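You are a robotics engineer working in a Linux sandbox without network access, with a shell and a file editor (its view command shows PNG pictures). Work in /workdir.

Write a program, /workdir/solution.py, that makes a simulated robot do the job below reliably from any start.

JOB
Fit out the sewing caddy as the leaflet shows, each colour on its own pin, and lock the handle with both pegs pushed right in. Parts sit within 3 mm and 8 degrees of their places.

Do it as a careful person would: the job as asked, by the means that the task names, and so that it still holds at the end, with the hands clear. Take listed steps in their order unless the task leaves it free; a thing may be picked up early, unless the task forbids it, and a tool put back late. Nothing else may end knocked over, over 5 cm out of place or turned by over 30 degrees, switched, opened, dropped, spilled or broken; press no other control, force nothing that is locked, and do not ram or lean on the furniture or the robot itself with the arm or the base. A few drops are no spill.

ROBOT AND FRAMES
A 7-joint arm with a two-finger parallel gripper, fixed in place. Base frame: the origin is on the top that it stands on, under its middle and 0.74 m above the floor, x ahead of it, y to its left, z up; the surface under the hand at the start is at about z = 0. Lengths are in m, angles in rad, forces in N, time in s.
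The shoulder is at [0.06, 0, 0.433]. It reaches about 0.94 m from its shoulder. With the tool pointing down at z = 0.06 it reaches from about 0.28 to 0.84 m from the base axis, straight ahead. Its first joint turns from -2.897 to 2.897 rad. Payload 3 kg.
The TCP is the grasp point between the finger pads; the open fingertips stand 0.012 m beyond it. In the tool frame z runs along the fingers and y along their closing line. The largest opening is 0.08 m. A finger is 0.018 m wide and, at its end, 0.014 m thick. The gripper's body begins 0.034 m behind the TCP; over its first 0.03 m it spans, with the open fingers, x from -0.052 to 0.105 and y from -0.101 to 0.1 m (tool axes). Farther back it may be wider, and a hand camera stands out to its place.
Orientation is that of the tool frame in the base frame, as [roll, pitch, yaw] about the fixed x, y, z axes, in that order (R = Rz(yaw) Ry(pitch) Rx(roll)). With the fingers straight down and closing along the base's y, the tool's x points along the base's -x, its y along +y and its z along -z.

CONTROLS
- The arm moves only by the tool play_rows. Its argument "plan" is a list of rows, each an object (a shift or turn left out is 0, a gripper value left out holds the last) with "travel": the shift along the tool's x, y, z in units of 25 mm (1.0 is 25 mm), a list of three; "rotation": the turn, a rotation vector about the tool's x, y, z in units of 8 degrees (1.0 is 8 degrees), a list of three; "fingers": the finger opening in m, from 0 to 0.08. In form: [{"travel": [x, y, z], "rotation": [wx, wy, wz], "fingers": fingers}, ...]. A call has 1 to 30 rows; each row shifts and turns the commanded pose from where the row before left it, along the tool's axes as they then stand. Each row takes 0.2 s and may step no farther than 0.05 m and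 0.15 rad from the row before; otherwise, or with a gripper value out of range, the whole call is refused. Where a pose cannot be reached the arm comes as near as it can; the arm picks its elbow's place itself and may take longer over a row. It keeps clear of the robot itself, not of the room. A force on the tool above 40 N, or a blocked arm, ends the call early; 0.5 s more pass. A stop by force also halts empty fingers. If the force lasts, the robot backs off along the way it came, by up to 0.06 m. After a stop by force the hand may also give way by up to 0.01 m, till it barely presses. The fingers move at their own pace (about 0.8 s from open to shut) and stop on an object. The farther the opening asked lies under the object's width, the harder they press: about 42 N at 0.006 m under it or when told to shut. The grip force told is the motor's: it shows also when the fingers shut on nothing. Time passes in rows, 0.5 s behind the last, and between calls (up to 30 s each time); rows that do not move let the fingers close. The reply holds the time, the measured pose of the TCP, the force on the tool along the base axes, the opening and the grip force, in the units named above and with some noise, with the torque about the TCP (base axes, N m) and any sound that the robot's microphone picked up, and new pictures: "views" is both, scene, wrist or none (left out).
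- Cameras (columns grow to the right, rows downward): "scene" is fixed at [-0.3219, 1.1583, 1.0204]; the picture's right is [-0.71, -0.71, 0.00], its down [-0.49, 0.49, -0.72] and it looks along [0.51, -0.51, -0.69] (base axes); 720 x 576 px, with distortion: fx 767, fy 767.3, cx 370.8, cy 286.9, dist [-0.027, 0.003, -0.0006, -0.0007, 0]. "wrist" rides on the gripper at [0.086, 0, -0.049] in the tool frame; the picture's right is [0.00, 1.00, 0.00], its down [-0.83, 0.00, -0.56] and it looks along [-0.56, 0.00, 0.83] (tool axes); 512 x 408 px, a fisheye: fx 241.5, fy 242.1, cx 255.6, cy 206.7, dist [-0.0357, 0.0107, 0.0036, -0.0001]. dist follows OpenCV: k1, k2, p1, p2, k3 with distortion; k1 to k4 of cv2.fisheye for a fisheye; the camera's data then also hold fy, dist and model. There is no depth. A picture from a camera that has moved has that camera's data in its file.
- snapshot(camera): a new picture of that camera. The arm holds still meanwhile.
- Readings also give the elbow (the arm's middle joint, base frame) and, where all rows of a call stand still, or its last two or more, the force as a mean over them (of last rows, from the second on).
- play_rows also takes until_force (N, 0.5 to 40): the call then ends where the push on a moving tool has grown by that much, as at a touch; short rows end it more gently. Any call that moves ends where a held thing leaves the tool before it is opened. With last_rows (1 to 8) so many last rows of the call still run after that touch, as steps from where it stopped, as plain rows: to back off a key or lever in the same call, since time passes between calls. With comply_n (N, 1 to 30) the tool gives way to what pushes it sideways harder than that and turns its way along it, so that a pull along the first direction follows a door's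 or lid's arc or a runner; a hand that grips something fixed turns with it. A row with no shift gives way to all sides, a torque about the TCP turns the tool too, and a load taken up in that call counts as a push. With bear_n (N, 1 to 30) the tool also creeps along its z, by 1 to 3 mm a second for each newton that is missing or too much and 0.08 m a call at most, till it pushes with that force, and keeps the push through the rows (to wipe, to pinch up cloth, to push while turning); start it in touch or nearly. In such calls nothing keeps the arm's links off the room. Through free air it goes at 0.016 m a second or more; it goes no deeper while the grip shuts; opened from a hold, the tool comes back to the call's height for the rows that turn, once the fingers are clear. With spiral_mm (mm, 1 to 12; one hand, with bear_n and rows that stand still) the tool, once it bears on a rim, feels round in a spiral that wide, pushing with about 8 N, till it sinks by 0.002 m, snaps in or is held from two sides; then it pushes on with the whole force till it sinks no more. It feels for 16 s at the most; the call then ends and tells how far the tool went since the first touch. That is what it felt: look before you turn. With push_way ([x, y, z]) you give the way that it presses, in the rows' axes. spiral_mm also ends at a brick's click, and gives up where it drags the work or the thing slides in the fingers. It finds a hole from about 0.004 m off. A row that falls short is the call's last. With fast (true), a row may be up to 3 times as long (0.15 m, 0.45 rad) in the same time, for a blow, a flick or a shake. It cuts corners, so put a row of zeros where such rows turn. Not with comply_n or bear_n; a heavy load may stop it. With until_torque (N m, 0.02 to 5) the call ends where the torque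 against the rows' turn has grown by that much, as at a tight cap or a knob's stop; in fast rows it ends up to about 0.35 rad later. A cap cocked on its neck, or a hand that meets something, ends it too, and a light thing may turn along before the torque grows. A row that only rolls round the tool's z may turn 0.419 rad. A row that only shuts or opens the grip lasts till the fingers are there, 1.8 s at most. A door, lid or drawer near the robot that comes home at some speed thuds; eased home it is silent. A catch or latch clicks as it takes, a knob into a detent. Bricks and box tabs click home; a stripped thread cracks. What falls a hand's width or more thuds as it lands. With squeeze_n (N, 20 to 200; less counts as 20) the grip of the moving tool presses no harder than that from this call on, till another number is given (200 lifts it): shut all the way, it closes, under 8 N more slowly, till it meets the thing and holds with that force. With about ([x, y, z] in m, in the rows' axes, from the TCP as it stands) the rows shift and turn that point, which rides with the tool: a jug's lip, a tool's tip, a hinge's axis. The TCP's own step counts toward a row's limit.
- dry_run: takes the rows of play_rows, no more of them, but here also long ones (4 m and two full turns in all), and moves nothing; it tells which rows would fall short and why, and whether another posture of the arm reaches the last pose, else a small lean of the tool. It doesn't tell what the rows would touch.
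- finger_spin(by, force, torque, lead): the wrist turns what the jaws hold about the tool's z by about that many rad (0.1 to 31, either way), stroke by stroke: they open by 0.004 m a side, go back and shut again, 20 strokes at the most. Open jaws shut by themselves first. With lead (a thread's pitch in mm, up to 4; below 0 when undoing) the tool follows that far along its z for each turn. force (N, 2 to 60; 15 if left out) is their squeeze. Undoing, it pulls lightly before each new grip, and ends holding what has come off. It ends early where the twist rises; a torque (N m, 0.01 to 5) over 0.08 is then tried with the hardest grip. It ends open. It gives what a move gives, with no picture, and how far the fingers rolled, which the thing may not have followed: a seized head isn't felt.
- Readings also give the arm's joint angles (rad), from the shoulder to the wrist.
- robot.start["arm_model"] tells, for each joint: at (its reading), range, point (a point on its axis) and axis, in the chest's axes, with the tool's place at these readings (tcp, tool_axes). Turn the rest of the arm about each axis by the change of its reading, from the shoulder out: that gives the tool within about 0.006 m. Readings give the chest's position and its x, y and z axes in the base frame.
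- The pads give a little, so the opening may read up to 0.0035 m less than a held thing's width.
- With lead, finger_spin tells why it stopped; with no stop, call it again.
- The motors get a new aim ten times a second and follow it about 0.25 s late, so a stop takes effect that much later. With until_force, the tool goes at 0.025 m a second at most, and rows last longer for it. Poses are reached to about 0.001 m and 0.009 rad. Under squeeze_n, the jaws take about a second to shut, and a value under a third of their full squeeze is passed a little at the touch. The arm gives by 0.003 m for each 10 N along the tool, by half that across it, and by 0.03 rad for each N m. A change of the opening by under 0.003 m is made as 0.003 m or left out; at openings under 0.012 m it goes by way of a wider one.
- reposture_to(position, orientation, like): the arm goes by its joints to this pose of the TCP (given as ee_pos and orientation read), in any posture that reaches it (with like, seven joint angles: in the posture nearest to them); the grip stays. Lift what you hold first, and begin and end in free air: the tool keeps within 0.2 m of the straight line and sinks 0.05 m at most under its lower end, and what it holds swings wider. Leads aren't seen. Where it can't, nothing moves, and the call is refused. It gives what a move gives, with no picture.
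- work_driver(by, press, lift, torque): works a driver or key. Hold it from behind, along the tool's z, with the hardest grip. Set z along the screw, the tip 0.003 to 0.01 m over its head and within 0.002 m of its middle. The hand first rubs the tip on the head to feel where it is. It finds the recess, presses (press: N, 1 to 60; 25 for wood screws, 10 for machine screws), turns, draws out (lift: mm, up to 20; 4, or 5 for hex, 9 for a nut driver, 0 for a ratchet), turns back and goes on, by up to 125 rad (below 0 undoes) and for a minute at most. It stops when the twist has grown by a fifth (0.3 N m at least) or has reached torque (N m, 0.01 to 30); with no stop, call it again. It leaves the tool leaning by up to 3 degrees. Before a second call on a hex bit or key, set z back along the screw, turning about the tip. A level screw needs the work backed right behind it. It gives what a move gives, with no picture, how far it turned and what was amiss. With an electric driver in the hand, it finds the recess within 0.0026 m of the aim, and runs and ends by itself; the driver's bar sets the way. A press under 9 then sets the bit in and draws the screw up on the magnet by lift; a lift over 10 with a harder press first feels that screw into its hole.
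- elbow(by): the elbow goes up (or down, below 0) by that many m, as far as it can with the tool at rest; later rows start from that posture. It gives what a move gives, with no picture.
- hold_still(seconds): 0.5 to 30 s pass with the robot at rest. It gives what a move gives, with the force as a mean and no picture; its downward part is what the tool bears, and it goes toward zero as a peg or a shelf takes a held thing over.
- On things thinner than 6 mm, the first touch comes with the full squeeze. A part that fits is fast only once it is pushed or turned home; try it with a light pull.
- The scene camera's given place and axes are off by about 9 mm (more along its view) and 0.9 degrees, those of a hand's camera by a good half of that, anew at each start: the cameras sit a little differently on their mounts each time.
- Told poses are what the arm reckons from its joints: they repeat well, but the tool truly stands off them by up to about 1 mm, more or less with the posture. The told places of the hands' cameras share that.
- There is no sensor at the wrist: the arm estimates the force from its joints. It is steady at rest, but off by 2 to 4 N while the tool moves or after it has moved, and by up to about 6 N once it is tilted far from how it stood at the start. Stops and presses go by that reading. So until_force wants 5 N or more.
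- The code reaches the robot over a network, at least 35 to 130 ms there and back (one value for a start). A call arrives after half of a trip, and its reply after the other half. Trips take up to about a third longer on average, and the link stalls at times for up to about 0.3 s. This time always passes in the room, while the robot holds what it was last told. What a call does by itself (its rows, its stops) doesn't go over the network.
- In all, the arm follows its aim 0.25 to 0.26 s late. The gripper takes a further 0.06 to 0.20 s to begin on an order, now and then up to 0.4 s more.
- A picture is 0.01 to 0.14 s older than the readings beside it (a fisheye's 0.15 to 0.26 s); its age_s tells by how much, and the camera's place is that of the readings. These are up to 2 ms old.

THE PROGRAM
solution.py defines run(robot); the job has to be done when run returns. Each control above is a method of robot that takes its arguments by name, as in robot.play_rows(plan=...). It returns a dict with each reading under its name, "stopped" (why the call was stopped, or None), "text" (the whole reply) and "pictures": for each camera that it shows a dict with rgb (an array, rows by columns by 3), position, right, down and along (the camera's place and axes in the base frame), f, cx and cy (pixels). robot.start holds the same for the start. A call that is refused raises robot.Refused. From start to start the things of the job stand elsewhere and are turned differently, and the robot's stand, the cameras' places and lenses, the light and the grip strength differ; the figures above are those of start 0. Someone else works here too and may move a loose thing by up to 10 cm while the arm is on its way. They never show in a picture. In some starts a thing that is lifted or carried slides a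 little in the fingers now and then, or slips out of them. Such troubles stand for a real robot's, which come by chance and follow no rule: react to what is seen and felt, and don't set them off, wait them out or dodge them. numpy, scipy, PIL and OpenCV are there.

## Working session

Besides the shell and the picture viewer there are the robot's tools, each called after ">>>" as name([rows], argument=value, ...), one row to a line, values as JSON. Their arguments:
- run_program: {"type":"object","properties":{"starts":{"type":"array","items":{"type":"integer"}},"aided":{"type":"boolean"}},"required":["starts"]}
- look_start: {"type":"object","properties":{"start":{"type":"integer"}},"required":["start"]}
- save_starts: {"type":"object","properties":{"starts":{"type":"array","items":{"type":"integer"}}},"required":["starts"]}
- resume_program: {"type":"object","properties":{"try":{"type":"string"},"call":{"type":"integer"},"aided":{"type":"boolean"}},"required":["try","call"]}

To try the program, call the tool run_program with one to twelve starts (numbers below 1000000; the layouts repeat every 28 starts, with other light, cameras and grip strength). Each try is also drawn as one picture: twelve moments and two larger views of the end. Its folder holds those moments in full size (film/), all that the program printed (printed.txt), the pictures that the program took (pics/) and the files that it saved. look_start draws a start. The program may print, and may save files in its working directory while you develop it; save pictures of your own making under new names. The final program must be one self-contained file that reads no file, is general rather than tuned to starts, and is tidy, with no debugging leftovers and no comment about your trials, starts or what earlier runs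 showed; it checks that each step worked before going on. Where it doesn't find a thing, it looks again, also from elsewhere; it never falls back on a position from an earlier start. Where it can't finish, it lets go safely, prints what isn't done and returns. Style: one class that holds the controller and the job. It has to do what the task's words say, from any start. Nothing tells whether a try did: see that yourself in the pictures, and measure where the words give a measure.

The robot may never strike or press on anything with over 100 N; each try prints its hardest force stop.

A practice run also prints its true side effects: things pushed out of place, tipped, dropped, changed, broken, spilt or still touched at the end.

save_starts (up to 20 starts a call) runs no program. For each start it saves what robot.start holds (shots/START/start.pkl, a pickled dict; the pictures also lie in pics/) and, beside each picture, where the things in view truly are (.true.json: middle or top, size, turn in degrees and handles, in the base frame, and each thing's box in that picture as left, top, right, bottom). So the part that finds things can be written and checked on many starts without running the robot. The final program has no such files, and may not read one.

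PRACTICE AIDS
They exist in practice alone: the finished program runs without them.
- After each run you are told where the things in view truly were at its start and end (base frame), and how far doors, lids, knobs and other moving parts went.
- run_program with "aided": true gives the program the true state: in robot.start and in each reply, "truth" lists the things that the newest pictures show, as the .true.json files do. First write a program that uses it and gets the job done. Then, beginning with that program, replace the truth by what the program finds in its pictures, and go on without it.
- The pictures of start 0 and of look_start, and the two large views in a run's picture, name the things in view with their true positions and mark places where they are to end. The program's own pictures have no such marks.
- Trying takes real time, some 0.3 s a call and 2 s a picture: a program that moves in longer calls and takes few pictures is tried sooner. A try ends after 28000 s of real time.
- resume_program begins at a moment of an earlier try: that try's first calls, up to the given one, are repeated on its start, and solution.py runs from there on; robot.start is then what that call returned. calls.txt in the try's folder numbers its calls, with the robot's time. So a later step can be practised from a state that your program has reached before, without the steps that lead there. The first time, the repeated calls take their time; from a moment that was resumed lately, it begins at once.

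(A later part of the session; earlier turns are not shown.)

```bash
cd /workdir/dev; cat src/20_models.py src/30_arm.py
```

```text
# ---------------------------------------------------------------- the things (sizes in mm)

PINS = dict(red=-102, orange=-64, yellow=-19, green=19, blue=64, purple=102)
FLOOR = 20

CADDY = solid(
    box(-126, 126, -81, 81, 10, FLOOR, "felt"),
    *[box(-135, 135, 81 * s, 90 * s, 10, 50, "walnut") for s in SIDES],
    *[box(126 * s, 135 * s, -81, 81, 10, 50, "walnut") for s in SIDES],
    *[box(120.5 * s, 126 * s, 3.4 * t, 8 * t, FLOOR, 47.5, "walnut") for s in SIDES for t in SIDES],
    *[box(x + 3.4 * t, x + 8 * t, 75.5 * s, 81 * s, FLOOR, 47.5, "walnut")
      for x in (-42, 42) for s in SIDES for t in SIDES],
    *[box(146 * s, 151 * s, -13.5, 13.5, 11, 49.5, "brass") for s in SIDES],
    *[box(135 * s, 146 * s, 8.4 * t, 13.5 * t, 11, 49.5, "brass") for s in SIDES for t in SIDES],
    *[lathe([(2.5, FLOOR), (2.5, 51.5, "brass"), (1.8, 54.5, "brass"), (0, 54.5, "brass")], x, 43)
      for x in PINS.values()],
    lathe([(28, FLOOR), (28, 28.5, "wood"), (24, 28.5, "wood"), (24, FLOOR, "wood")], -82, -42),
    lathe([(16.2, FLOOR), (16.2, 40, "wood"), (11.3, 40, "wood"), (11.3, FLOOR, "wood")], -18, -42),
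    lathe([(12, FLOOR), (12, 46, "wood"), (6.4, 46, "wood")], 21, -42),
    lathe([(6.4, 46), (4.7, 58, "wood"), (0, 58, "wood")], 21, -42),
    lathe([(13, FLOOR), (13, 50, "wood"), (2, 50, "wood")], 83, -42),
    lathe([(2, 50), (2, 66, "brass"), (0, 66, "brass")], 83, -42))
LONG_DIVIDER = solid(
    box(-38.6, 38.6, -3, 3, 0, 36, "wood"),
    *[box(45.4 * s, 125.5 * s, -3, 3, 0, 36, "wood") for s in SIDES],
    *[box(38.6 * s, 45.4 * s, -3, 3, 0, 18, "wood") for s in SIDES])
CROSS_DIVIDER = solid(
    box(-80.5, 80.5, -3, 3, 18, 36, "wood"), *[box(3.4 * s, 80.5 * s, -3, 3, 0, 18, "wood") for s in SIDES])
HANDLE = solid(
    box(-145.2, 145.2, -7.5, 7.5, 111, 125, "walnut"),
    *[box(135.5 * s, 145.5 * s, -7.8, 7.8, 0, 111, "walnut") for s in SIDES])
REELS = {colour: solid(lathe([
    (3.3, 8), (3.3, 0, "hollow"), (14.5, 0, "wood"), (14.5, 3.5, "wood"), (13.6, 3.5, "wood"), (13.6, 48.5, colour),
    (14.5, 48.5, "wood"), (14.5, 52, "wood"), (3.3, 52, "wood"), (3.3, 44, "hollow")])) for colour in PINS}
PINCUSHION = solid(lathe([
    (0, 0), (23, 0, "wood"), (23, 37, "wood"), (22, 37, "wood"),
    *[(22 * np.cos(a), 37 + 20 * np.sin(a), "velvet") for a in np.arange(15, 91, 15) * DEG]]))
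THIMBLE = solid(lathe([
    (0, 15), (7.2, 15, "steel"), (7.2, 0, "steel"), (10.1, 0, "shine"), (9.4, 17, "shine"), (8.15, 20.2, "shine"),
    (0.1, 20.5, "shine"), (0, 23, "shine")]))
NEEDLE_CASE = solid(lathe([
    (0, 0), (10, 0, "black"), (10, 51.5, "black"), (11, 51.5, "brass"), (11, 67, "brass"), (7, 74, "brass"),
    (0, 74, "brass")]))
BOBBIN = solid(lathe([(2.7, 0), (10.5, 0, "pink"), (10.5, 12, "pink"), (2.7, 12, "pink"), (2.7, 0, "hollow")]))
PEG = solid(lathe([(0, 0), (1.9, 0, "wood"), (3.9, 3, "wood"), (3.9, 24, "wood")]),
            lathe([(3.9, 24), (9, 24, "cream"), (9, 40, "cream"), (0, 40, "cream")]))

MAT_TOP = 9
MAT = solid(box(-360, 360, -259.5, 259.5, 5, MAT_TOP - 0.3, "wood"), box(-352, 352, -251.5, 251.5, 8, MAT_TOP, "mat"))
TABLE = solid(box(-1200, 1200, -1200, 1200, -50, 0, "table"), box(-1200, 1200, 275, 400, 0, 900, "paper"))
RESTS = solid(
    *[box(224 * s, 242 * s, -218, -192, MAT_TOP, 17, "wood") for s in SIDES],
    *[box(224 * s, 242 * s, 7 * t - 205, 13.3 * t - 205, 17, 20, "wood") for s in SIDES for t in SIDES],
    *[box(206 * s, 217 * s, -213, -197, MAT_TOP, 22, "wood") for s in SIDES],
    *[box(x - 7, x + 7, 7, 24, MAT_TOP, 17, "wood") for x in (-93, 93)],
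    *[box(x - 8.5, x + 8.5, y - 7, y + 7, MAT_TOP, 17, "wood") for x in (-215, -275) for y in (-100, 12)],
    *[box(-352, -324, y - 12, y + 12, MAT_TOP, 27, "wood") for y in (-230, 51)],
    *[box(340 + 11.5 * s, 340 + 17 * s, -6.5, 27.5, MAT_TOP, 25, "wood") for s in SIDES],
    *[box(323, 357, 10.5 + 11.5 * s, 10.5 + 17 * s, MAT_TOP, 25, "wood") for s in SIDES])
WORKPLACE = solid(box(-480, 560, -500, 200, -50, 200, "wood"))
LEAFLET = solid(box(-210, 210, 0, 3, 0, 297, "paper"))
LEAFLET_ON_MAT = shift(0, 62.6 * MM, 15 * MM) @ turn("x", -30.8 * DEG)
PEDESTAL = solid(box(-300, 147, -130, 217, 67, 102, "black"), lathe([(100, 102), (100, 520, "paper")], 50, 0))

PAD_LINES = np.array([[(8.8, 1.5, 9.4), (8.8, 7, 9.4)], [(8.8, 9.4, 8), (8.8, 9.4, -5)],
                      [(-6.9, 6, -6.6), (-6.9, 1.5, -6.6)]])
PAD_NORMALS = np.repeat([(0, 0, 1), (0, 1, 0), (-1, 0, 0), (0, 0, 1), (0, -1, 0), (-1, 0, 0)], 8, 0) * MM
BODY = solid(box(-22, 22, -103, 103, -108, -32, "paper"))
PALM = solid(
    box(-20, 20, -94, 94, -45, -34, "paper"), box(-20, 20, -101, 101, -108, -45, "paper"),
    box(-52, -20, -17, 17, -80, -43, "black"),
    box(76, 108, -13, 13, -80, -48, "black"), box(20, 90, -10, 10, -96, -72, "black"),
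    lathe([(44, -158), (44, -108, "paper")]), lathe([(36, -150), (36, -112, "paper"), (0, -112, "paper")], -37, -37))


def fingers(opening):
    y = opening / 2 / MM
    return solid(*[box(-x, x, (y + inner) * s, (y + outer) * s, z0, z1, "black") for s in SIDES
                   for x, inner, outer, z0, z1 in ((9, 0, 14, -6, 12), (10, 7, 20, -16, -6), (10.5, 12, 26, -34, -16))])


def pad_edges(opening):
    """Points and directions of the pads' tips, outer edges and far top edges, as the hand's camera sees them."""
    ends = PAD_LINES * MM + (0, opening / 2, 0)
    ends = np.vstack([ends, ends * (1, -1, 1)])
    ways = ends[:, 1:] - ends[:, :1]
    return (ends[:, :1] + spread(8, 1) * ways).reshape(-1, 3), unit(ways[:, 0]).repeat(8, 0)


def thing(name, shape, where=None, mark=None, **more):
    return SimpleNamespace(name=name, shape=shape, pose=where, mark=mark, held=False, **more)


def kit():
    """The parts in the leaflet's order.

    A mark is the colour that a small part is known by, and how high on the part that is; a long
    part has a rest on the mat instead. A seat is the part's pose in the caddy, the entry how far
    back along its z it is clear of that. A hold, the best first, is a point (x, z) of the part,
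    how far the TCP stays behind that point, and the hand's roll about the part's x.
    """
    def at(x, y, z, axis="z", angle=0):
        return shift(x * MM, y * MM, z * MM) @ turn(axis, angle * DEG)

    def part(name, shape, seat, entry, width, holds, mark=None, rest=None, flips=False):
        alike, middle = SPINS if mark else HALF_TURNS, shape.middle
        holds = [Hold(0.4 * rank, at(x, 0, z, "x", roll) @ turn("y", lean) @ FLIP @ shift(z=-back * MM),
                      (width + 5 * bool(roll)) * MM)
                 for rank, (x, z, back, roll) in enumerate(holds) for lean in LEANS]
        if mark:
            holds += [Hold(3, shift(*middle) @ turn("x", 90 * DEG * s) @ shift(z=-back * MM), 2 * middle[2])
                      for s in SIDES for back in (5, 8.5)]
        if shape is PEG:
            holds += [Hold(3, shift(z=11 * MM) @ turn("y", lean) @ FLIP @ shift(z=-7 * MM), 7.8 * MM) for lean in LEANS]
        points = skin(shape, 6 * MM)
        return thing(
            name, shape, mark=mark, rest=rest, seat=seat, entry=entry * MM, holds=holds, points=points,
            ends=middle + np.outer(SIDES, (0 if mark else points[:, 0].max(), 0, 0)),
            alike=np.vstack([alike, shift(*2 * middle) @ FLIP @ alike]) if flips else alike,
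            last=None, sure=False, fitted=None, shifts=0, tries=0, presses=0)

    return [
        part("long divider", LONG_DIVIDER, at(0, 0, FLOOR), 30, 6,
             [(x, 35, back, 0) for back in (0, 3) for x in (0, 22, -22, 62, -62, 95, -95)], rest=at(0, 15.5, MAT_TOP)),
        *[part("cross divider", CROSS_DIVIDER, at(42 * s, 0, FLOOR, "z", 90), 30, 6,
               [(x * t, 33, 0, 0) for x in (18, 60) for t in SIDES], rest=at(30 * s - 245, -44.5, MAT_TOP, "z", 90))
          for s in SIDES],
        *[part(f"{colour} reel", REELS[colour], at(x, 43, FLOOR), 34.5, 29,
               [(0, 42, 0, 0), (0, 44, 4, 0), (0, 44, 8, 0)], (colour, 26), flips=True) for colour, x in PINS.items()],
        part("pincushion", PINCUSHION, at(-82, -42, FLOOR), 8.5, 46, [(0, 32, 4, 0), (0, 34, 8, 0)], ("velvet", 45)),
        part("thimble", THIMBLE, at(21, -42, 46), 12, 20, [(0, 11, 4, 0), (0, 12, 7, 0), (0, 11, 9, 0)], ("shine", 12)),
        part("needle case", NEEDLE_CASE, at(-18, -42, FLOOR), 20, 22,
             [(0, 60, 0, 0), (0, 60, 6, 0), (0, 60, 9, 0), (0, 30, 8, 0)], ("brass", 62)),
        part("bobbin", BOBBIN, at(83, -42, 50), 16, 21, [(0, 6, 8, 0), (0, 8, 8.5, 0)], ("pink", 6), flips=True),
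        part("handle", HANDLE, at(0, 0, 16), 33.5, 16,
             [(70, 118, 0, 0), (0, 118, 0, 0), *[(0, 118, 0, 40 * s) for s in SIDES]],
             rest=at(-338, -89.5, MAT_TOP, "z", 90)),
        *[part("peg", PEG, at(127 * s, 0, 36, "y", 90 * s), 24, 18,
               [(0, z, back, 0) for z, back in ((38, 5), (38, 7.5), (41, 5), (41, 7.5), (40, 9.5))], ("cream", 32))
          for s in SIDES]]


class CaddyFitter:
    """The robot's controller and the job."""

    def __init__(self, robot):
        self.robot = robot
        model, chest = robot.start["arm_model"], robot.start["chest position"]
        self.home, self.limits = np.array(model["at"]), np.array(model["range"])
        self.limits[3, 0] = STRETCHED_ELBOW
        self.pivots, self.axes = np.array(model["point"]) + chest, unit(np.array(model["axis"]))
        self.home_tool = pose(Rotation.from_matrix(np.transpose(model["tool_axes"])).as_matrix(),
                              np.add(model["tcp"], chest))
        self.palm_points = skin(PALM, 11 * MM)
        self.mat, self.table, self.rests = thing("mat", MAT), thing("table", TABLE), thing("rests", RESTS)
        self.leaflet, self.caddy = thing("leaflet", LEAFLET), thing("caddy", CADDY)
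        self.parts = kit()
        self.things = [self.mat, self.table, self.rests, self.leaflet, self.caddy,
                       thing("pedestal", PEDESTAL, np.eye(4)), *self.parts]
        self.tints, self.dice, self.whim = {}, np.random.default_rng(0), 0
        self.note(robot.start)
        self.aim = self.tool
        self.mount = self.told_mount = inverse(self.tool) @ told_camera(robot.start["pictures"]["wrist"])

    # ------------------------------------------------------------ kinematics

    def forward(self, joints):
        """Tool poses, joint places and joint axes for a stack of postures."""
        chain, places, axes = np.eye(4)[None].repeat(len(joints), 0), [], []
        for angles, pivot, axis in zip((joints - self.home).T, self.pivots, self.axes):
            places.append(chain[:, :3, :3] @ pivot + chain[:, :3, 3])
            axes.append(chain[:, :3, :3] @ axis)
            link = np.eye(4)[None].repeat(len(joints), 0)
            link[:, :3, :3] = Rotation.from_rotvec(np.outer(angles, axis)).as_matrix()
            link[:, :3, 3] = pivot - link[:, :3, :3] @ pivot
            chain = chain @ link
        return chain @ self.home_tool, np.stack(places, 1), np.stack(axes, 1)

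    def postures(self, goals, seed=None):
        """Joint angles for a stack of tool poses, and how far each stays from its limits (-1: no way)."""
        if seed is None:
            wrist = goals[:, :3, 3] - 0.2 * goals[:, :3, 2] - self.pivots[0]
            seed = np.tile([0, 0.4, 0, 2.1, 0, 0.65, 0], (len(goals), 1))
            seed[:, 0] = np.arctan2(wrist[:, 1], wrist[:, 0])
            neutral = self.forward(seed)[0]
            x, y = np.einsum("nij,nik->knj", neutral[:, :3, :2], goals[:, :3, :2])
            roll = np.arctan2(x[:, 1] - y[:, 0], x[:, 0] + y[:, 1])
            seed[:, 6] = (roll - self.limits[6].mean() + np.pi) % (2 * np.pi) - np.pi + self.limits[6].mean()
        joints = np.broadcast_to(seed, (len(goals), 7))
        low, high = self.limits.T
        for left in range(50, 0, -1):
            tools, places, axes = self.forward(joints)
            turns = Rotation.from_matrix(goals[:, :3, :3] @ tools[:, :3, :3].transpose(0, 2, 1)).as_rotvec()
            error = np.c_[goals[:, :3, 3] - tools[:, :3, 3], 0.3 * turns]
            levers = np.dstack([np.cross(axes, tools[:, None, :3, 3] - places), 0.3 * axes])
            jacobian = levers.transpose(0, 2, 1)
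            solver = levers @ inverse(jacobian @ levers + 1e-4 * np.eye(6))
            ease = np.maximum(low + 0.35 - joints, 0) - np.maximum(joints - high + 0.35, 0)
            ease[:, 2] -= 0.15 * joints[:, 2]
            ease[:, 4] -= 0.3 * joints[:, 4] * np.exp(-(joints[:, 5] / 0.25) ** 2)
            ease = ease[..., None] * (left > 8)
            step = (solver @ (error[..., None] - jacobian @ ease) + ease)[..., 0]
            joints = np.clip(joints + step / np.maximum(1, np.abs(step).max(1, keepdims=True) / 0.3), low, high)
        margin = np.minimum(joints - low, high - joints).min(1)
        return joints, np.where(norm(error, axis=1) < 1 * MM, margin, -1)

    # ------------------------------------------------------------ moving

    def note(self, reply):
        """Takes in a reply's readings; tells whether the call ran to its end."""
        self.tool = pose(Rotation.from_euler("xyz", reply["orientation"]).as_matrix(), reply["ee_pos"])
        self.joints, self.opening, self.reply = np.array(reply["joint angles"]), reply["width"], reply
        ran = not reply["stopped"] and not any("out of reach" in key for key in reply)
        if not ran:
            self.aim = self.tool
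        for part in self.in_hand():
            if self.opening < 1.2 * MM or "left the tool" in (reply["stopped"] or ""):
                self.let_go(part)
                self.lose(part, "slipped out of the fingers")
        return ran

    def lead(self, stops, **options):
        """Leads the tool through these poses, one a row; tells whether it got to the last."""
        for batch in (stops[k:k + 30] for k in range(0, len(stops), 30)):
            steps = [untwist(inverse(one) @ other) for one, other in zip([self.aim, *batch], batch)]
            rows = [{"travel": step[:3], "rotation": step[3:]} for step in np.round(steps / ROW, 6).tolist()]
            self.aim = batch[-1]
            if not self.note(self.robot.play_rows(plan=rows, **options)):
                return False
        return True

    def line_to(self, goal, pace):
        way, spin = gap(self.aim, goal)
        count = int(np.ceil(max(way / pace, spin / 0.1, 1)))
        return [blend(self.aim, goal, (k + 1) / count) for k in range(count)]

    def move(self, goal, pace=0.025, rest=2):
        """Moves the tool straight to a pose, by at most `pace` a row."""
        require(self.lead(self.line_to(goal, pace) + [goal] * rest), "the arm was held up")

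    def feel(self, goal, pace, force):
        """Moves the tool straight toward a pose, till it meets this force."""
        start, way = self.aim, (goal - self.aim)[:3, 3]
        if not self.lead(self.line_to(goal, pace) + [goal] * 2, until_force=force):
            self.aim = blend(start, goal, way @ (self.tool - start)[:3, 3] / (way @ way + 1e-12))

    def grip(self, opening):
        self.note(self.robot.play_rows(plan=[{"fingers": float(np.clip(opening, 0, 0.08))}]))

    def exits(self, tool, joints, load):
        """The poses that the tool can rise to with its load, straight or moving to the middle or off the base."""
        hub = HUB if self.mat.pose is None else apply(self.mat.pose, (0, -0.2, 0))
        ways = unit(np.array([hub - tool[:3, 3], tool[:3, 3] - self.pivots[0]])[:, :2])
        vias = np.array([shift(*step @ ways, max(level - tool[2, 3], 0)) @ tool for level, step in DETOURS])
        raised, margins = self.postures(vias, joints)
        room = self.least_distance(apply(np.linspace(tool, vias, 8).reshape(-1, 4, 4), load), 8 * MM).reshape(8, -1)
        return [Exit(level, sum(step), via, joints if np.allclose(via, tool) else posture)
                for (level, step), via, posture, margin, free in zip(DETOURS, vias, raised, margins, room.T)
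                if np.allclose(via, tool) or margin > 0.03 and free.min() > free[0] - 2 * MM]

    def route(self, goal, joints):
        """An exit and the postures from there toward a goal: the least detour, else by high postures; or None."""
        load = np.vstack([self.palm_points, skin(fingers(self.opening), 8 * MM)]
                         + [apply(part.pose, part.points) for part in self.in_hand()])

        def clear(one, other, room):
            swing = np.linspace(one, other, 25)
            return (self.arm_room(swing).min() > room
                    and self.least_distance(apply(self.forward(swing)[0], load), 2 * room).min() > room)

        def high(posture):
            return np.where(np.isnan(HIGH_POSTURE), posture, HIGH_POSTURE)

        ends = self.exits(self.tool, self.joints, load), self.exits(goal, joints, load)
        pairs = [(out, back) for out, back in product(*ends) if out.level == back.level]
        for out, back in sorted(pairs, key=lambda pair: pair[0].level + pair[0].aside + pair[1].aside):
            if clear(out.joints, back.joints, ROOM):
                return out, [back.joints]
        for room in (ROOM, ROOM / 2):
            out, back = (next((end for end in side if clear(end.joints, high(end.joints), room)), None) for side in ends)
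            if out and back:
                return out, [high(out.joints), high(back.joints), back.joints]
        return None

    def swing(self, joints, halvings=2):
        """Goes by the joints to a posture, in halves if the robot refuses the whole."""
        goal = self.forward(joints[None])[0][0]
        try:
            reply = self.robot.reposture_to(position=list(goal[:3, 3]), like=list(joints),
                                            orientation=list(Rotation.from_matrix(goal[:3, :3]).as_euler("xyz")))
        except self.robot.Refused:
            require(halvings, "the arm cannot take up that posture")
            self.swing((self.joints + joints) / 2, halvings - 1)
            return self.swing(joints, halvings - 1)
        self.aim = goal
        require(self.note(reply), "the arm was held up")

    def reach(self, goal, joints):
        """Brings the tool to a pose and posture; tells whether there was a way.

        The way is planned anew if the arm comes to its exit in another posture than was foreseen.
        """
        for _ in range(3):
            if not (route := self.route(goal, joints)):
                break
            out, stops = route
            if gap(self.tool, out.pose)[0] > 2 * MM:
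                self.lead(self.line_to(out.pose, 0.025))
                require(not self.reply["stopped"], "the arm was held up")
            if np.abs(self.joints - out.joints).max() < 0.5:
                for stop in stops:
                    self.swing(stop)
                self.move(goal)
                return True
        return False

    def travel(self, goal, joints):
        require(self.reach(goal, joints), "there is no clear way for the arm")

    # ------------------------------------------------------------ clearance

    def in_hand(self):
        return [part for part in self.parts if part.held]

    def obstacles(self):
        return [other for other in self.things if other.pose is not None and not other.held]

    def least_distance(self, points, within, skip=None):
        """How near each stack of points comes to the things."""
        return np.min([distance(other.shape, other.pose, points, within).min(tuple(range(1, points.ndim - 1)))
                       for other in self.obstacles() if other is not skip], 0)

    def arm_room(self, joints):
        """How far wrist and forearm stay from the things, for a stack of postures."""
        tools, places, axes = self.forward(joints)
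        wrist, forearm = places[:, 5], places[:, 3] - places[:, 5]
        spine = [apply(tools, [(0, 0, -0.21)])[:, 0], wrist + 0.04 * axes[:, 5], wrist - 0.04 * axes[:, 5],
                 wrist + 0.25 * forearm, wrist + 0.5 * forearm]
        return self.least_distance(np.stack(spine, 1), 0.12) - WRIST_RADIUS

    def rate(self, paths, opening, part=None):
        """Costs and first postures of short paths (a stack of stacks of tool poses); inf where barred."""
        cost, joints = tilt_cost(paths[:, -1]), np.zeros((len(paths), 7))
        hand = ((skin(fingers(opening), 4.5 * MM), 0.5 * MM, 6 * MM, part), (self.palm_points, 2 * MM, 14 * MM, None))
        for (poses, weight), (points, least, ample, skip) in product(((paths[:, -1:], 0), (paths, 3)), hand):
            if len(free := np.flatnonzero(np.isfinite(cost))):
                room = self.least_distance(apply(poses[free], points), ample, skip)
                cost[free] += np.where(room > least, weight * ((ample - room) / (ample - least)) ** 2, np.inf)
        if len(free := np.flatnonzero(np.isfinite(cost))):
            last, last_margin = self.postures(paths[free, -1])
            joints[free], first_margin = self.postures(paths[free, 0], last)
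            margin = np.minimum(first_margin, last_margin)
            cost[free] += 4 * np.maximum(np.abs(joints[free] - last).max(1) - 0.35, 0)
            cost[free] += np.where((margin > 0.025) & (self.arm_room(last) > 0),
                                   30 * np.maximum(0.35 - margin, 0) ** 2 + 4 * (margin < 0.08), np.inf)
        return cost + self.whim * self.dice.random(len(cost)), joints
```

```bash
cd /workdir/dev; cat src/50_plan.py src/60_hand.py src/70_job.py
```

```text
    # ------------------------------------------------------------ planning

    def best_way(self, part, places, paths, opening, extra=0):
        cost, joints = self.rate(np.stack(paths, 1), opening, part)
        best = np.argmin(cost + extra)
        return Way((cost + extra)[best], places[best], paths[0][best], joints[best], opening)

    def best_pick(self, part, hold):
        """The best way to take the part with this hold; where room is short, with less play and finer turns.

        A divider may be rocked a little in its rests, which lets the hand lean off what is near.
        """
        def way_to(turns, play, extra):
            places = (part.pose @ turns[:, None] @ part.alike).reshape(-1, 4, 4)
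            goals = places @ hold.pose
            paths = [*(goals @ shift(z=-HOVER * share) for share in (1, 0.5, 0.2)), shift(z=0.04) @ goals, goals]
            return self.best_way(part, places, paths, hold.width + play, extra)

        if "divider" in part.name:
            return way_to(ROCKS, 2 * PLAY, np.arange(6) > 1)
        way = way_to(FINE_SPINS[:1], PLAY, 0)
        return way if np.isfinite(way.cost) else way_to(FINE_SPINS[:3 if part.mark else 1], PLAY / 2, 3)

    def best_place(self, part, hold, errand):
        """The best of an errand's places to bring the part to, coming along its z or from above."""
        goals = errand.places @ hold.pose
        backs = [errand.places @ shift(z=errand.entry * share) @ hold.pose for share in (1, 0.5)]
        first = errand.places @ shift(z=errand.entry + 12 * MM) @ hold.pose if errand.entry else shift(z=0.02) @ goals
        paths = [first, *backs, shift(z=0.04) @ first, goals @ shift(z=-0.03), goals]
        return self.best_way(part, errand.places, paths, hold.width + 5 * MM, errand.extra)

    def plan(self, part, errands):
        """The hold and the errand that together cost least, or None."""
        picks, best = {}, Plan(np.inf, None, None, None)
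        tilts = [hold.cost + tilt_cost(part.pose @ part.alike @ hold.pose).min() for hold in part.holds]
        floors = [(tilt + errand.cost + tilt_cost(errand.places @ hold.pose).min(), k, errand)
                  for k, (tilt, hold) in enumerate(zip(tilts, part.holds)) for errand in errands]
        for floor, k, errand in sorted(floors, key=lambda row: row[0]):
            if floor + 0.3 >= best.cost:
                break
            hold = part.holds[k]
            if k not in picks:
                picks[k] = self.best_pick(part, hold)
            cost = hold.cost + picks[k].cost + errand.cost
            if cost < best.cost:
                cost += self.best_place(part, hold, errand).cost
                best = min(best, Plan(cost, hold, picks[k], errand), key=lambda plan: plan.cost)
        return best if best.hold else None

    def seating(self, part):
        """The errand of bringing the part to its seat. A peg stops short, for the hand to clear the handle."""
        short = 10 * MM * (part.shape is PEG)
        return Errand(0, self.caddy.pose @ part.seat @ shift(z=short) @ part.alike[:len(SPINS)], part.entry - short)

    def free_spots(self, part, hand=None):
        """Level poses on the mat, first those where the part is most clear of things and of a hand at this pose."""
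        spots = (self.mat.pose @ SPOTS[:, None] @ (SPINS[:1] if part.mark else SPINS[:12:2])).reshape(-1, 4, 4)
        points = apply(spots, part.points[::len(part.points) // 60])
        points = np.hstack([points, points * (1, 1, 0) + 40 * MM * UP])
        reach = norm((spots[:, :3, 3] - self.pivots[0])[:, :2], axis=1)
        cost = np.where(self.on_mat(points).all(1), (reach - 0.5) ** 2 / 2, np.inf)
        for other in self.obstacles() + [thing("hand", PALM, hand)] * (hand is not None):
            if other is not part and other is not self.mat and other is not self.table:
                ample = 0.04 if other is self.rests or other is self.leaflet and not part.mark else 0.14
                room = distance(other.shape, other.pose, points, ample).min(1)
                cost += np.where(room > 6 * MM, (1 - room / ample) ** 2 * ample, np.inf)
        return spots[[k for k in np.argsort(cost)[:36:3] if np.isfinite(cost[k])]]

    def regrasp_costs(self, part, places):
        """How hard it is, from each of these places on the mat, to take the part with a hold that suits its seat."""
        seats, costs = self.seating(part).places, []
        tilts = np.array([tilt_cost(places[0] @ part.alike @ hold.pose) + tilt_cost(seats @ hold.pose).min()
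                          for hold in part.holds])
        for k, variant in np.argwhere(tilts < tilts.min() + 0.01):
            if part.holds[k].cost < 3:
                goals = places @ part.alike[variant] @ part.holds[k].pose
                paths = np.stack([goals @ shift(z=-HOVER), goals], 1)
                costs.append(self.rate(paths, part.holds[k].width + PLAY, part)[0])
        return np.min(costs, 0)

    def shifting(self, part, hand=None):
        """Errands of putting the part down in a free spot: upright or on its side, or nearly so."""
        tipping = np.arctan2(part.points[:, 0].max(), part.shape.middle[2])
        stands = [(0, 0), (1.5, 0.3 * tipping), (3.5, 0.55 * tipping), (5, 90 * DEG), (7, 106 * DEG)]
        stands = [(0, 90 * DEG)] if part.shape is PEG else stands if part.mark else stands[:1]
        spots, errands = self.free_spots(part, hand), []
        for k in range(0, len(spots), 3):
            frames, extra = (spots[k:k + 3, None] @ SPINS[::2 if part.mark else len(SPINS)]).reshape(-1, 4, 4), 0
            for cost, tilt in stands:
                places = frames @ shift(z=-apply(turn("y", tilt), part.points)[:, 2].min()) @ turn("y", tilt)
                if tilt == 90 * DEG:
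                    extra = self.regrasp_costs(part, places).repeat(2)
                places = (places[:, None] @ HALF_TURNS).reshape(-1, 4, 4)
                errands.append(Errand(7 + cost + k / 2 + 8 * part.shifts, places, 0, extra))
        return errands

    def best_plan(self, part):
        """Straight to the seat if that is easy; else a stop on the mat, for a better hold, is weighed too."""
        plan = self.plan(part, [self.seating(part)])
        if part.shifts < 4 and (not plan or plan.cost > 7):
            plan = self.plan(part, [self.seating(part), *self.shifting(part)])
        return plan

    # ------------------------------------------------------------ handling

    def take(self, part, plan):
        """Picks the part up, after a last look at it."""
        _, hold, width = plan.hold
        variant = inverse(part.pose) @ plan.pick.where
        self.grip(plan.pick.opening)
        self.travel(plan.pick.first, plan.pick.joints)
        if self.track(part, [self.look()], np.eye(3)[:2], RESTING) < SEEN:
            self.lose(part, "is not where it had been")
        goal = part.pose @ variant @ hold
        self.move(goal @ shift(z=-HOVER / 2), rest=1)
        self.feel(goal, 2 * MM, 8)
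        if gap(self.tool, goal)[0] > 3 * MM:
            self.lose(part, "cannot be got at")
        self.grip(0)
        if not -4.5 * MM < self.opening - width < 4.5 * MM:
            self.lose(part, "did not come between the fingers")
        part.pose = twist(untwist(inverse(self.tool) @ goal) * (1, 0, 1, 0, 1, 0)) @ inverse(hold)
        part.held = True
        self.move(shift(z=36 * MM) @ self.aim, pace=3 * MM, rest=0)

    def let_go(self, part):
        part.pose, part.held = self.tool @ part.pose, False

    def release(self, part):
        self.let_go(part)
        self.grip(self.opening + 6 * MM)
        self.move(self.aim @ shift(z=-40 * MM), pace=4 * MM)

    def check_hold(self, part, views):
        require(self.track(part, views, np.eye(3)[::2], IN_HAND) > SEEN, f"the {part.name} sits badly in the fingers")

    def carry(self, part, errands):
        """Carries the held part to just before the best of the errands' places, and gives that place."""
        hold = Hold(0, inverse(part.pose), self.opening)
        ways = [(self.best_place(part, hold, errand), errand.cost) for errand in errands]
        way = min(ways, key=lambda pair: pair[0].cost + pair[1])[0]
        require(np.isfinite(way.cost), f"the hand cannot bring the {part.name} to its place")
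        self.travel(way.first, way.joints)
        return way.where

    def insert(self, part):
        """Carries the part to its seat and puts it in, feeling round if it meets a rim.

        A long part goes in with a swirl: with one end on a rim it would tip in the fingers unfelt.
        """
        errand = self.seating(part)
        seat, entry = inverse(self.caddy.pose) @ self.carry(part, [errand]), errand.entry

        def goal(back, aside=(0, 0)):
            return self.caddy.pose @ seat @ shift(*aside, back) @ inverse(part.pose)

        def short():
            return (inverse(self.caddy.pose @ seat) @ self.tool @ part.pose)[2, 3]

        for aside in [None, *PROBES[part.tries:]]:
            views = [self.look()]
            self.check_caddy(views)
            self.check_hold(part, views)
            if aside is None:
                self.move(goal(entry + 4 * MM), pace=2 * MM)
                continue
            self.move(goal(entry + 3 * MM, aside), pace=2 * MM)
            swirl = zip(np.linspace(entry + 1 * MM, entry - 9 * MM, len(SWIRL)), aside + 1.2 * MM * unit(SWIRL))
            if part.mark or self.lead([goal(*row) for row in swirl] + [goal(entry - 9 * MM, aside)], until_force=18):
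                self.feel(goal(-1 * MM, aside), 1.5 * MM, 14 if part.shape is PEG else 8)
            if short() < max(entry - 6 * MM, entry / 2) + 2 * MM * (part.shape is PEG):
                for force in (12, 18, 24):
                    if short() > 1.5 * MM:
                        self.lead([goal(short() - 2.5 * MM, beside) for beside in [*SWIRL, (0, 0), (0, 0)]])
                        self.feel(goal(-force * GIVE), 1.5 * MM, force)
                part.tries, part.presses = part.tries + 1, 0
                return self.release(part)
            self.move(goal(entry + 4 * MM, aside), pace=2 * MM)
        raise RuntimeError(f"the {part.name} does not go in")

    def set_down(self, part, *errands):
        place = self.carry(part, errands)
        self.track(part, [self.look()], np.eye(3)[::2], IN_HAND)
        goal = place @ inverse(part.pose)
        self.move(shift(z=8 * MM) @ goal, pace=3 * MM)
        self.feel(shift(z=-1.5 * MM) @ goal, 1 * MM, 6)
        self.release(part)
        part.pose, part.last, part.sure, part.shifts = place, place, False, part.shifts + 1

    def press(self, part):
        """Pushes a part that has started in its seat home, with the shut fingertips."""
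        back, opening = self.off_seat(part)[1], 8 * MM * (part.shape is BOBBIN)
        errand = Errand(0, self.caddy.pose @ part.seat @ part.alike[:len(SPINS)], max(back, 1 * MM))
        top = shift(20 * MM * (part.shape is CROSS_DIVIDER), 0, part.points[:, 2].max())
        holds = [top @ turn("y", lean) @ FLIP @ shift(-8 * MM * np.sign(lean), 0, -11 * MM) for lean in LEANS]
        way, hold = min(((self.best_place(part, Hold(0, hold, opening - 5 * MM), errand), hold) for hold in holds),
                        key=lambda pair: pair[0].cost)
        require(np.isfinite(way.cost), f"the fingers cannot get behind the {part.name}")
        self.grip(opening)
        self.travel(way.first, way.joints)
        self.move(way.where @ shift(z=back + 4 * MM) @ hold, pace=3 * MM)
        self.feel(way.where @ shift(z=-6 * MM) @ hold, 1 * MM, 20)
        part.presses += 1
        self.move(way.first, pace=3 * MM)
        self.grip(0.06)
        self.move(self.aim @ shift(z=-30 * MM))

    def off_seat(self, part):
        """How far the part is beside its seat, how far its higher end is back from it, and how far it is askew."""
        where = inverse(self.caddy.pose @ part.seat) @ part.pose
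        offsets = apply(where, part.ends) - part.shape.middle
        askew = max(slant((where @ part.alike)[:, :3, 2]).min(), 0 if part.mark else np.arccos(min(abs(where[0, 0]), 1)))
        return np.array([norm(offsets.mean(0)[:2]), offsets[:, 2].max(), askew])

    def is_home(self, part, leeway=1):
        limits = np.array([2.5 * MM, 1.2 * MM if part.shape is PEG else 2 * MM, 6 * DEG])
        return (self.off_seat(part) < leeway * limits).all()

    def check_seat(self, part):
        """Measures how the part that was just let go sits; a long one or a peg is looked at from its side too."""
        views = [self.look()]
        if not part.mark or part.shape is PEG:
            target = self.caddy.pose @ part.seat @ shift(*part.shape.middle)
            target[:3, :3] = self.caddy.pose[:3, :3] if part.mark else target[:3, :3]
            away = 0.16 if part.mark else 0.22
            views += self.look_at(target, away, -90, 40) or self.look_at(target, away, 90, 40)
        self.check_caddy(views)
        if self.fit_seated(part, views) < SEEN:
            self.lose(part, "is not in its seat")
        part.last = part.pose

    # ------------------------------------------------------------ the job

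    def make_way(self, part):
        """Moves off the one loose part that keeps the hand from this one or from its seat."""
        ends = np.array([where[:3, 3] + height * UP for where in (part.pose, self.caddy.pose @ part.seat)
                         for height in (0.03, 0.1)])
        loose = [other for other in self.parts if other is not part and other.fitted is None and other.pose is not None]
        for other in sorted(loose, key=lambda other: distance(other.shape, other.pose, ends, 0.5).min())[:4]:
            where, other.pose = other.pose, None
            plan = self.best_plan(part)
            other.pose = where
            if plan := plan and self.plan(other, self.shifting(other, plan.pick.where @ plan.hold.pose)):
                self.take(other, plan)
                self.set_down(other, plan.errand)
                return self.search(other)
        part.sure = False
        raise RuntimeError(f"there is no way to grasp the {part.name}")

    def advance(self, part):
        """Does the next thing that the part needs."""
        started = (self.off_seat(part) < (3 * MM, part.entry - (2 if part.mark else 5) * MM, 10 * DEG)).all()
        if started and (part.presses < 2 or part.shape is PEG):
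            self.press(part)
        elif plan := self.best_plan(part):
            self.take(part, plan)
            if not plan.errand.entry:
                return self.set_down(part, plan.errand)
            self.insert(part)
        else:
            return self.make_way(part)
        self.check_seat(part)

    def recover(self):
        """Gets the hand free after a mishap, putting down what it holds."""
        for part in self.in_hand():
            self.set_down(part, *self.shifting(part))
        if self.tool[2, 3] < 0.15:
            self.grip(self.opening + PLAY)
            self.feel(self.aim @ shift(z=-40 * MM), 4 * MM, 15)

    def persist(self, step, *arguments):
        """Repeats a step till it tells that it is done, starting afresh after each mishap."""
        self.whim, troubled = 0, False
        for _ in range(ATTEMPTS):
            try:
                if troubled:
                    self.recover()
                troubled = False
                if step(*arguments):
                    return
            except RuntimeError as mishap:
                print(f"Trying again: {mishap}.")
                self.whim, troubled = self.whim + 0.7, True
        raise RuntimeError("no attempt is left")

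    def install(self, part):
        """Takes a part one step nearer to its seat; tells whether it is home."""
        if not part.sure:
            self.search(part)
            part.sure = True
        if not self.is_home(part):
            self.advance(part)
        if part.sure and self.is_home(part):
            part.fitted = inverse(self.caddy.pose) @ part.pose
        return part.fitted is not None

    def inspect(self):
        """Looks the caddy over from all sides, and marks the parts that no longer sit right."""
        self.grip(0.08)
        views = self.look_round(apply(self.caddy.pose, (0, 0, 0.04)), 0.26)
        require(len(views) > 1, "the hand cannot get round the caddy")
        self.check_caddy(views)
        for part in [part for part in self.parts if part.fitted is not None]:
            if self.fit_seated(part, views) < SEEN / 2 or not self.is_home(part, leeway=2):
                part.last, part.fitted, part.sure = part.pose, None, False
        return True

    def fit_out(self, parts):
        """Installs these parts in their order, and sees to it that they have stayed in place."""
        for looked_over in (False, True):
            if looked_over:
                self.persist(self.inspect)
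            for part in parts:
                if part.fitted is None:
                    self.persist(self.install, part)

    def retire(self):
        """Lets go of what is still held, where it is safe, and lifts the hand clear."""
        try:
            self.recover()
        except RuntimeError:
            for part in self.in_hand():
                self.feel(shift(z=-self.tool[2, 3]) @ self.aim, 4 * MM, 6)
                self.release(part)
        self.feel(shift(z=max(0.2 - self.tool[2, 3], 0.02)) @ self.aim, 5 * MM, 15)

    def run(self):
        try:
            self.persist(self.survey)
            self.fit_out(self.parts[:-3])
            self.fit_out(self.parts)
        except RuntimeError as mishap:
            print(f"Giving up: {mishap}.")
        with suppress(RuntimeError):
            self.retire()
        left = [part.name for part in self.parts if part.fitted is None]
        print(f"Not fitted: {', '.join(left)}." if left else "The caddy is fitted out and its handle locked.")


def run(robot):
    CaddyFitter(robot).run()
```

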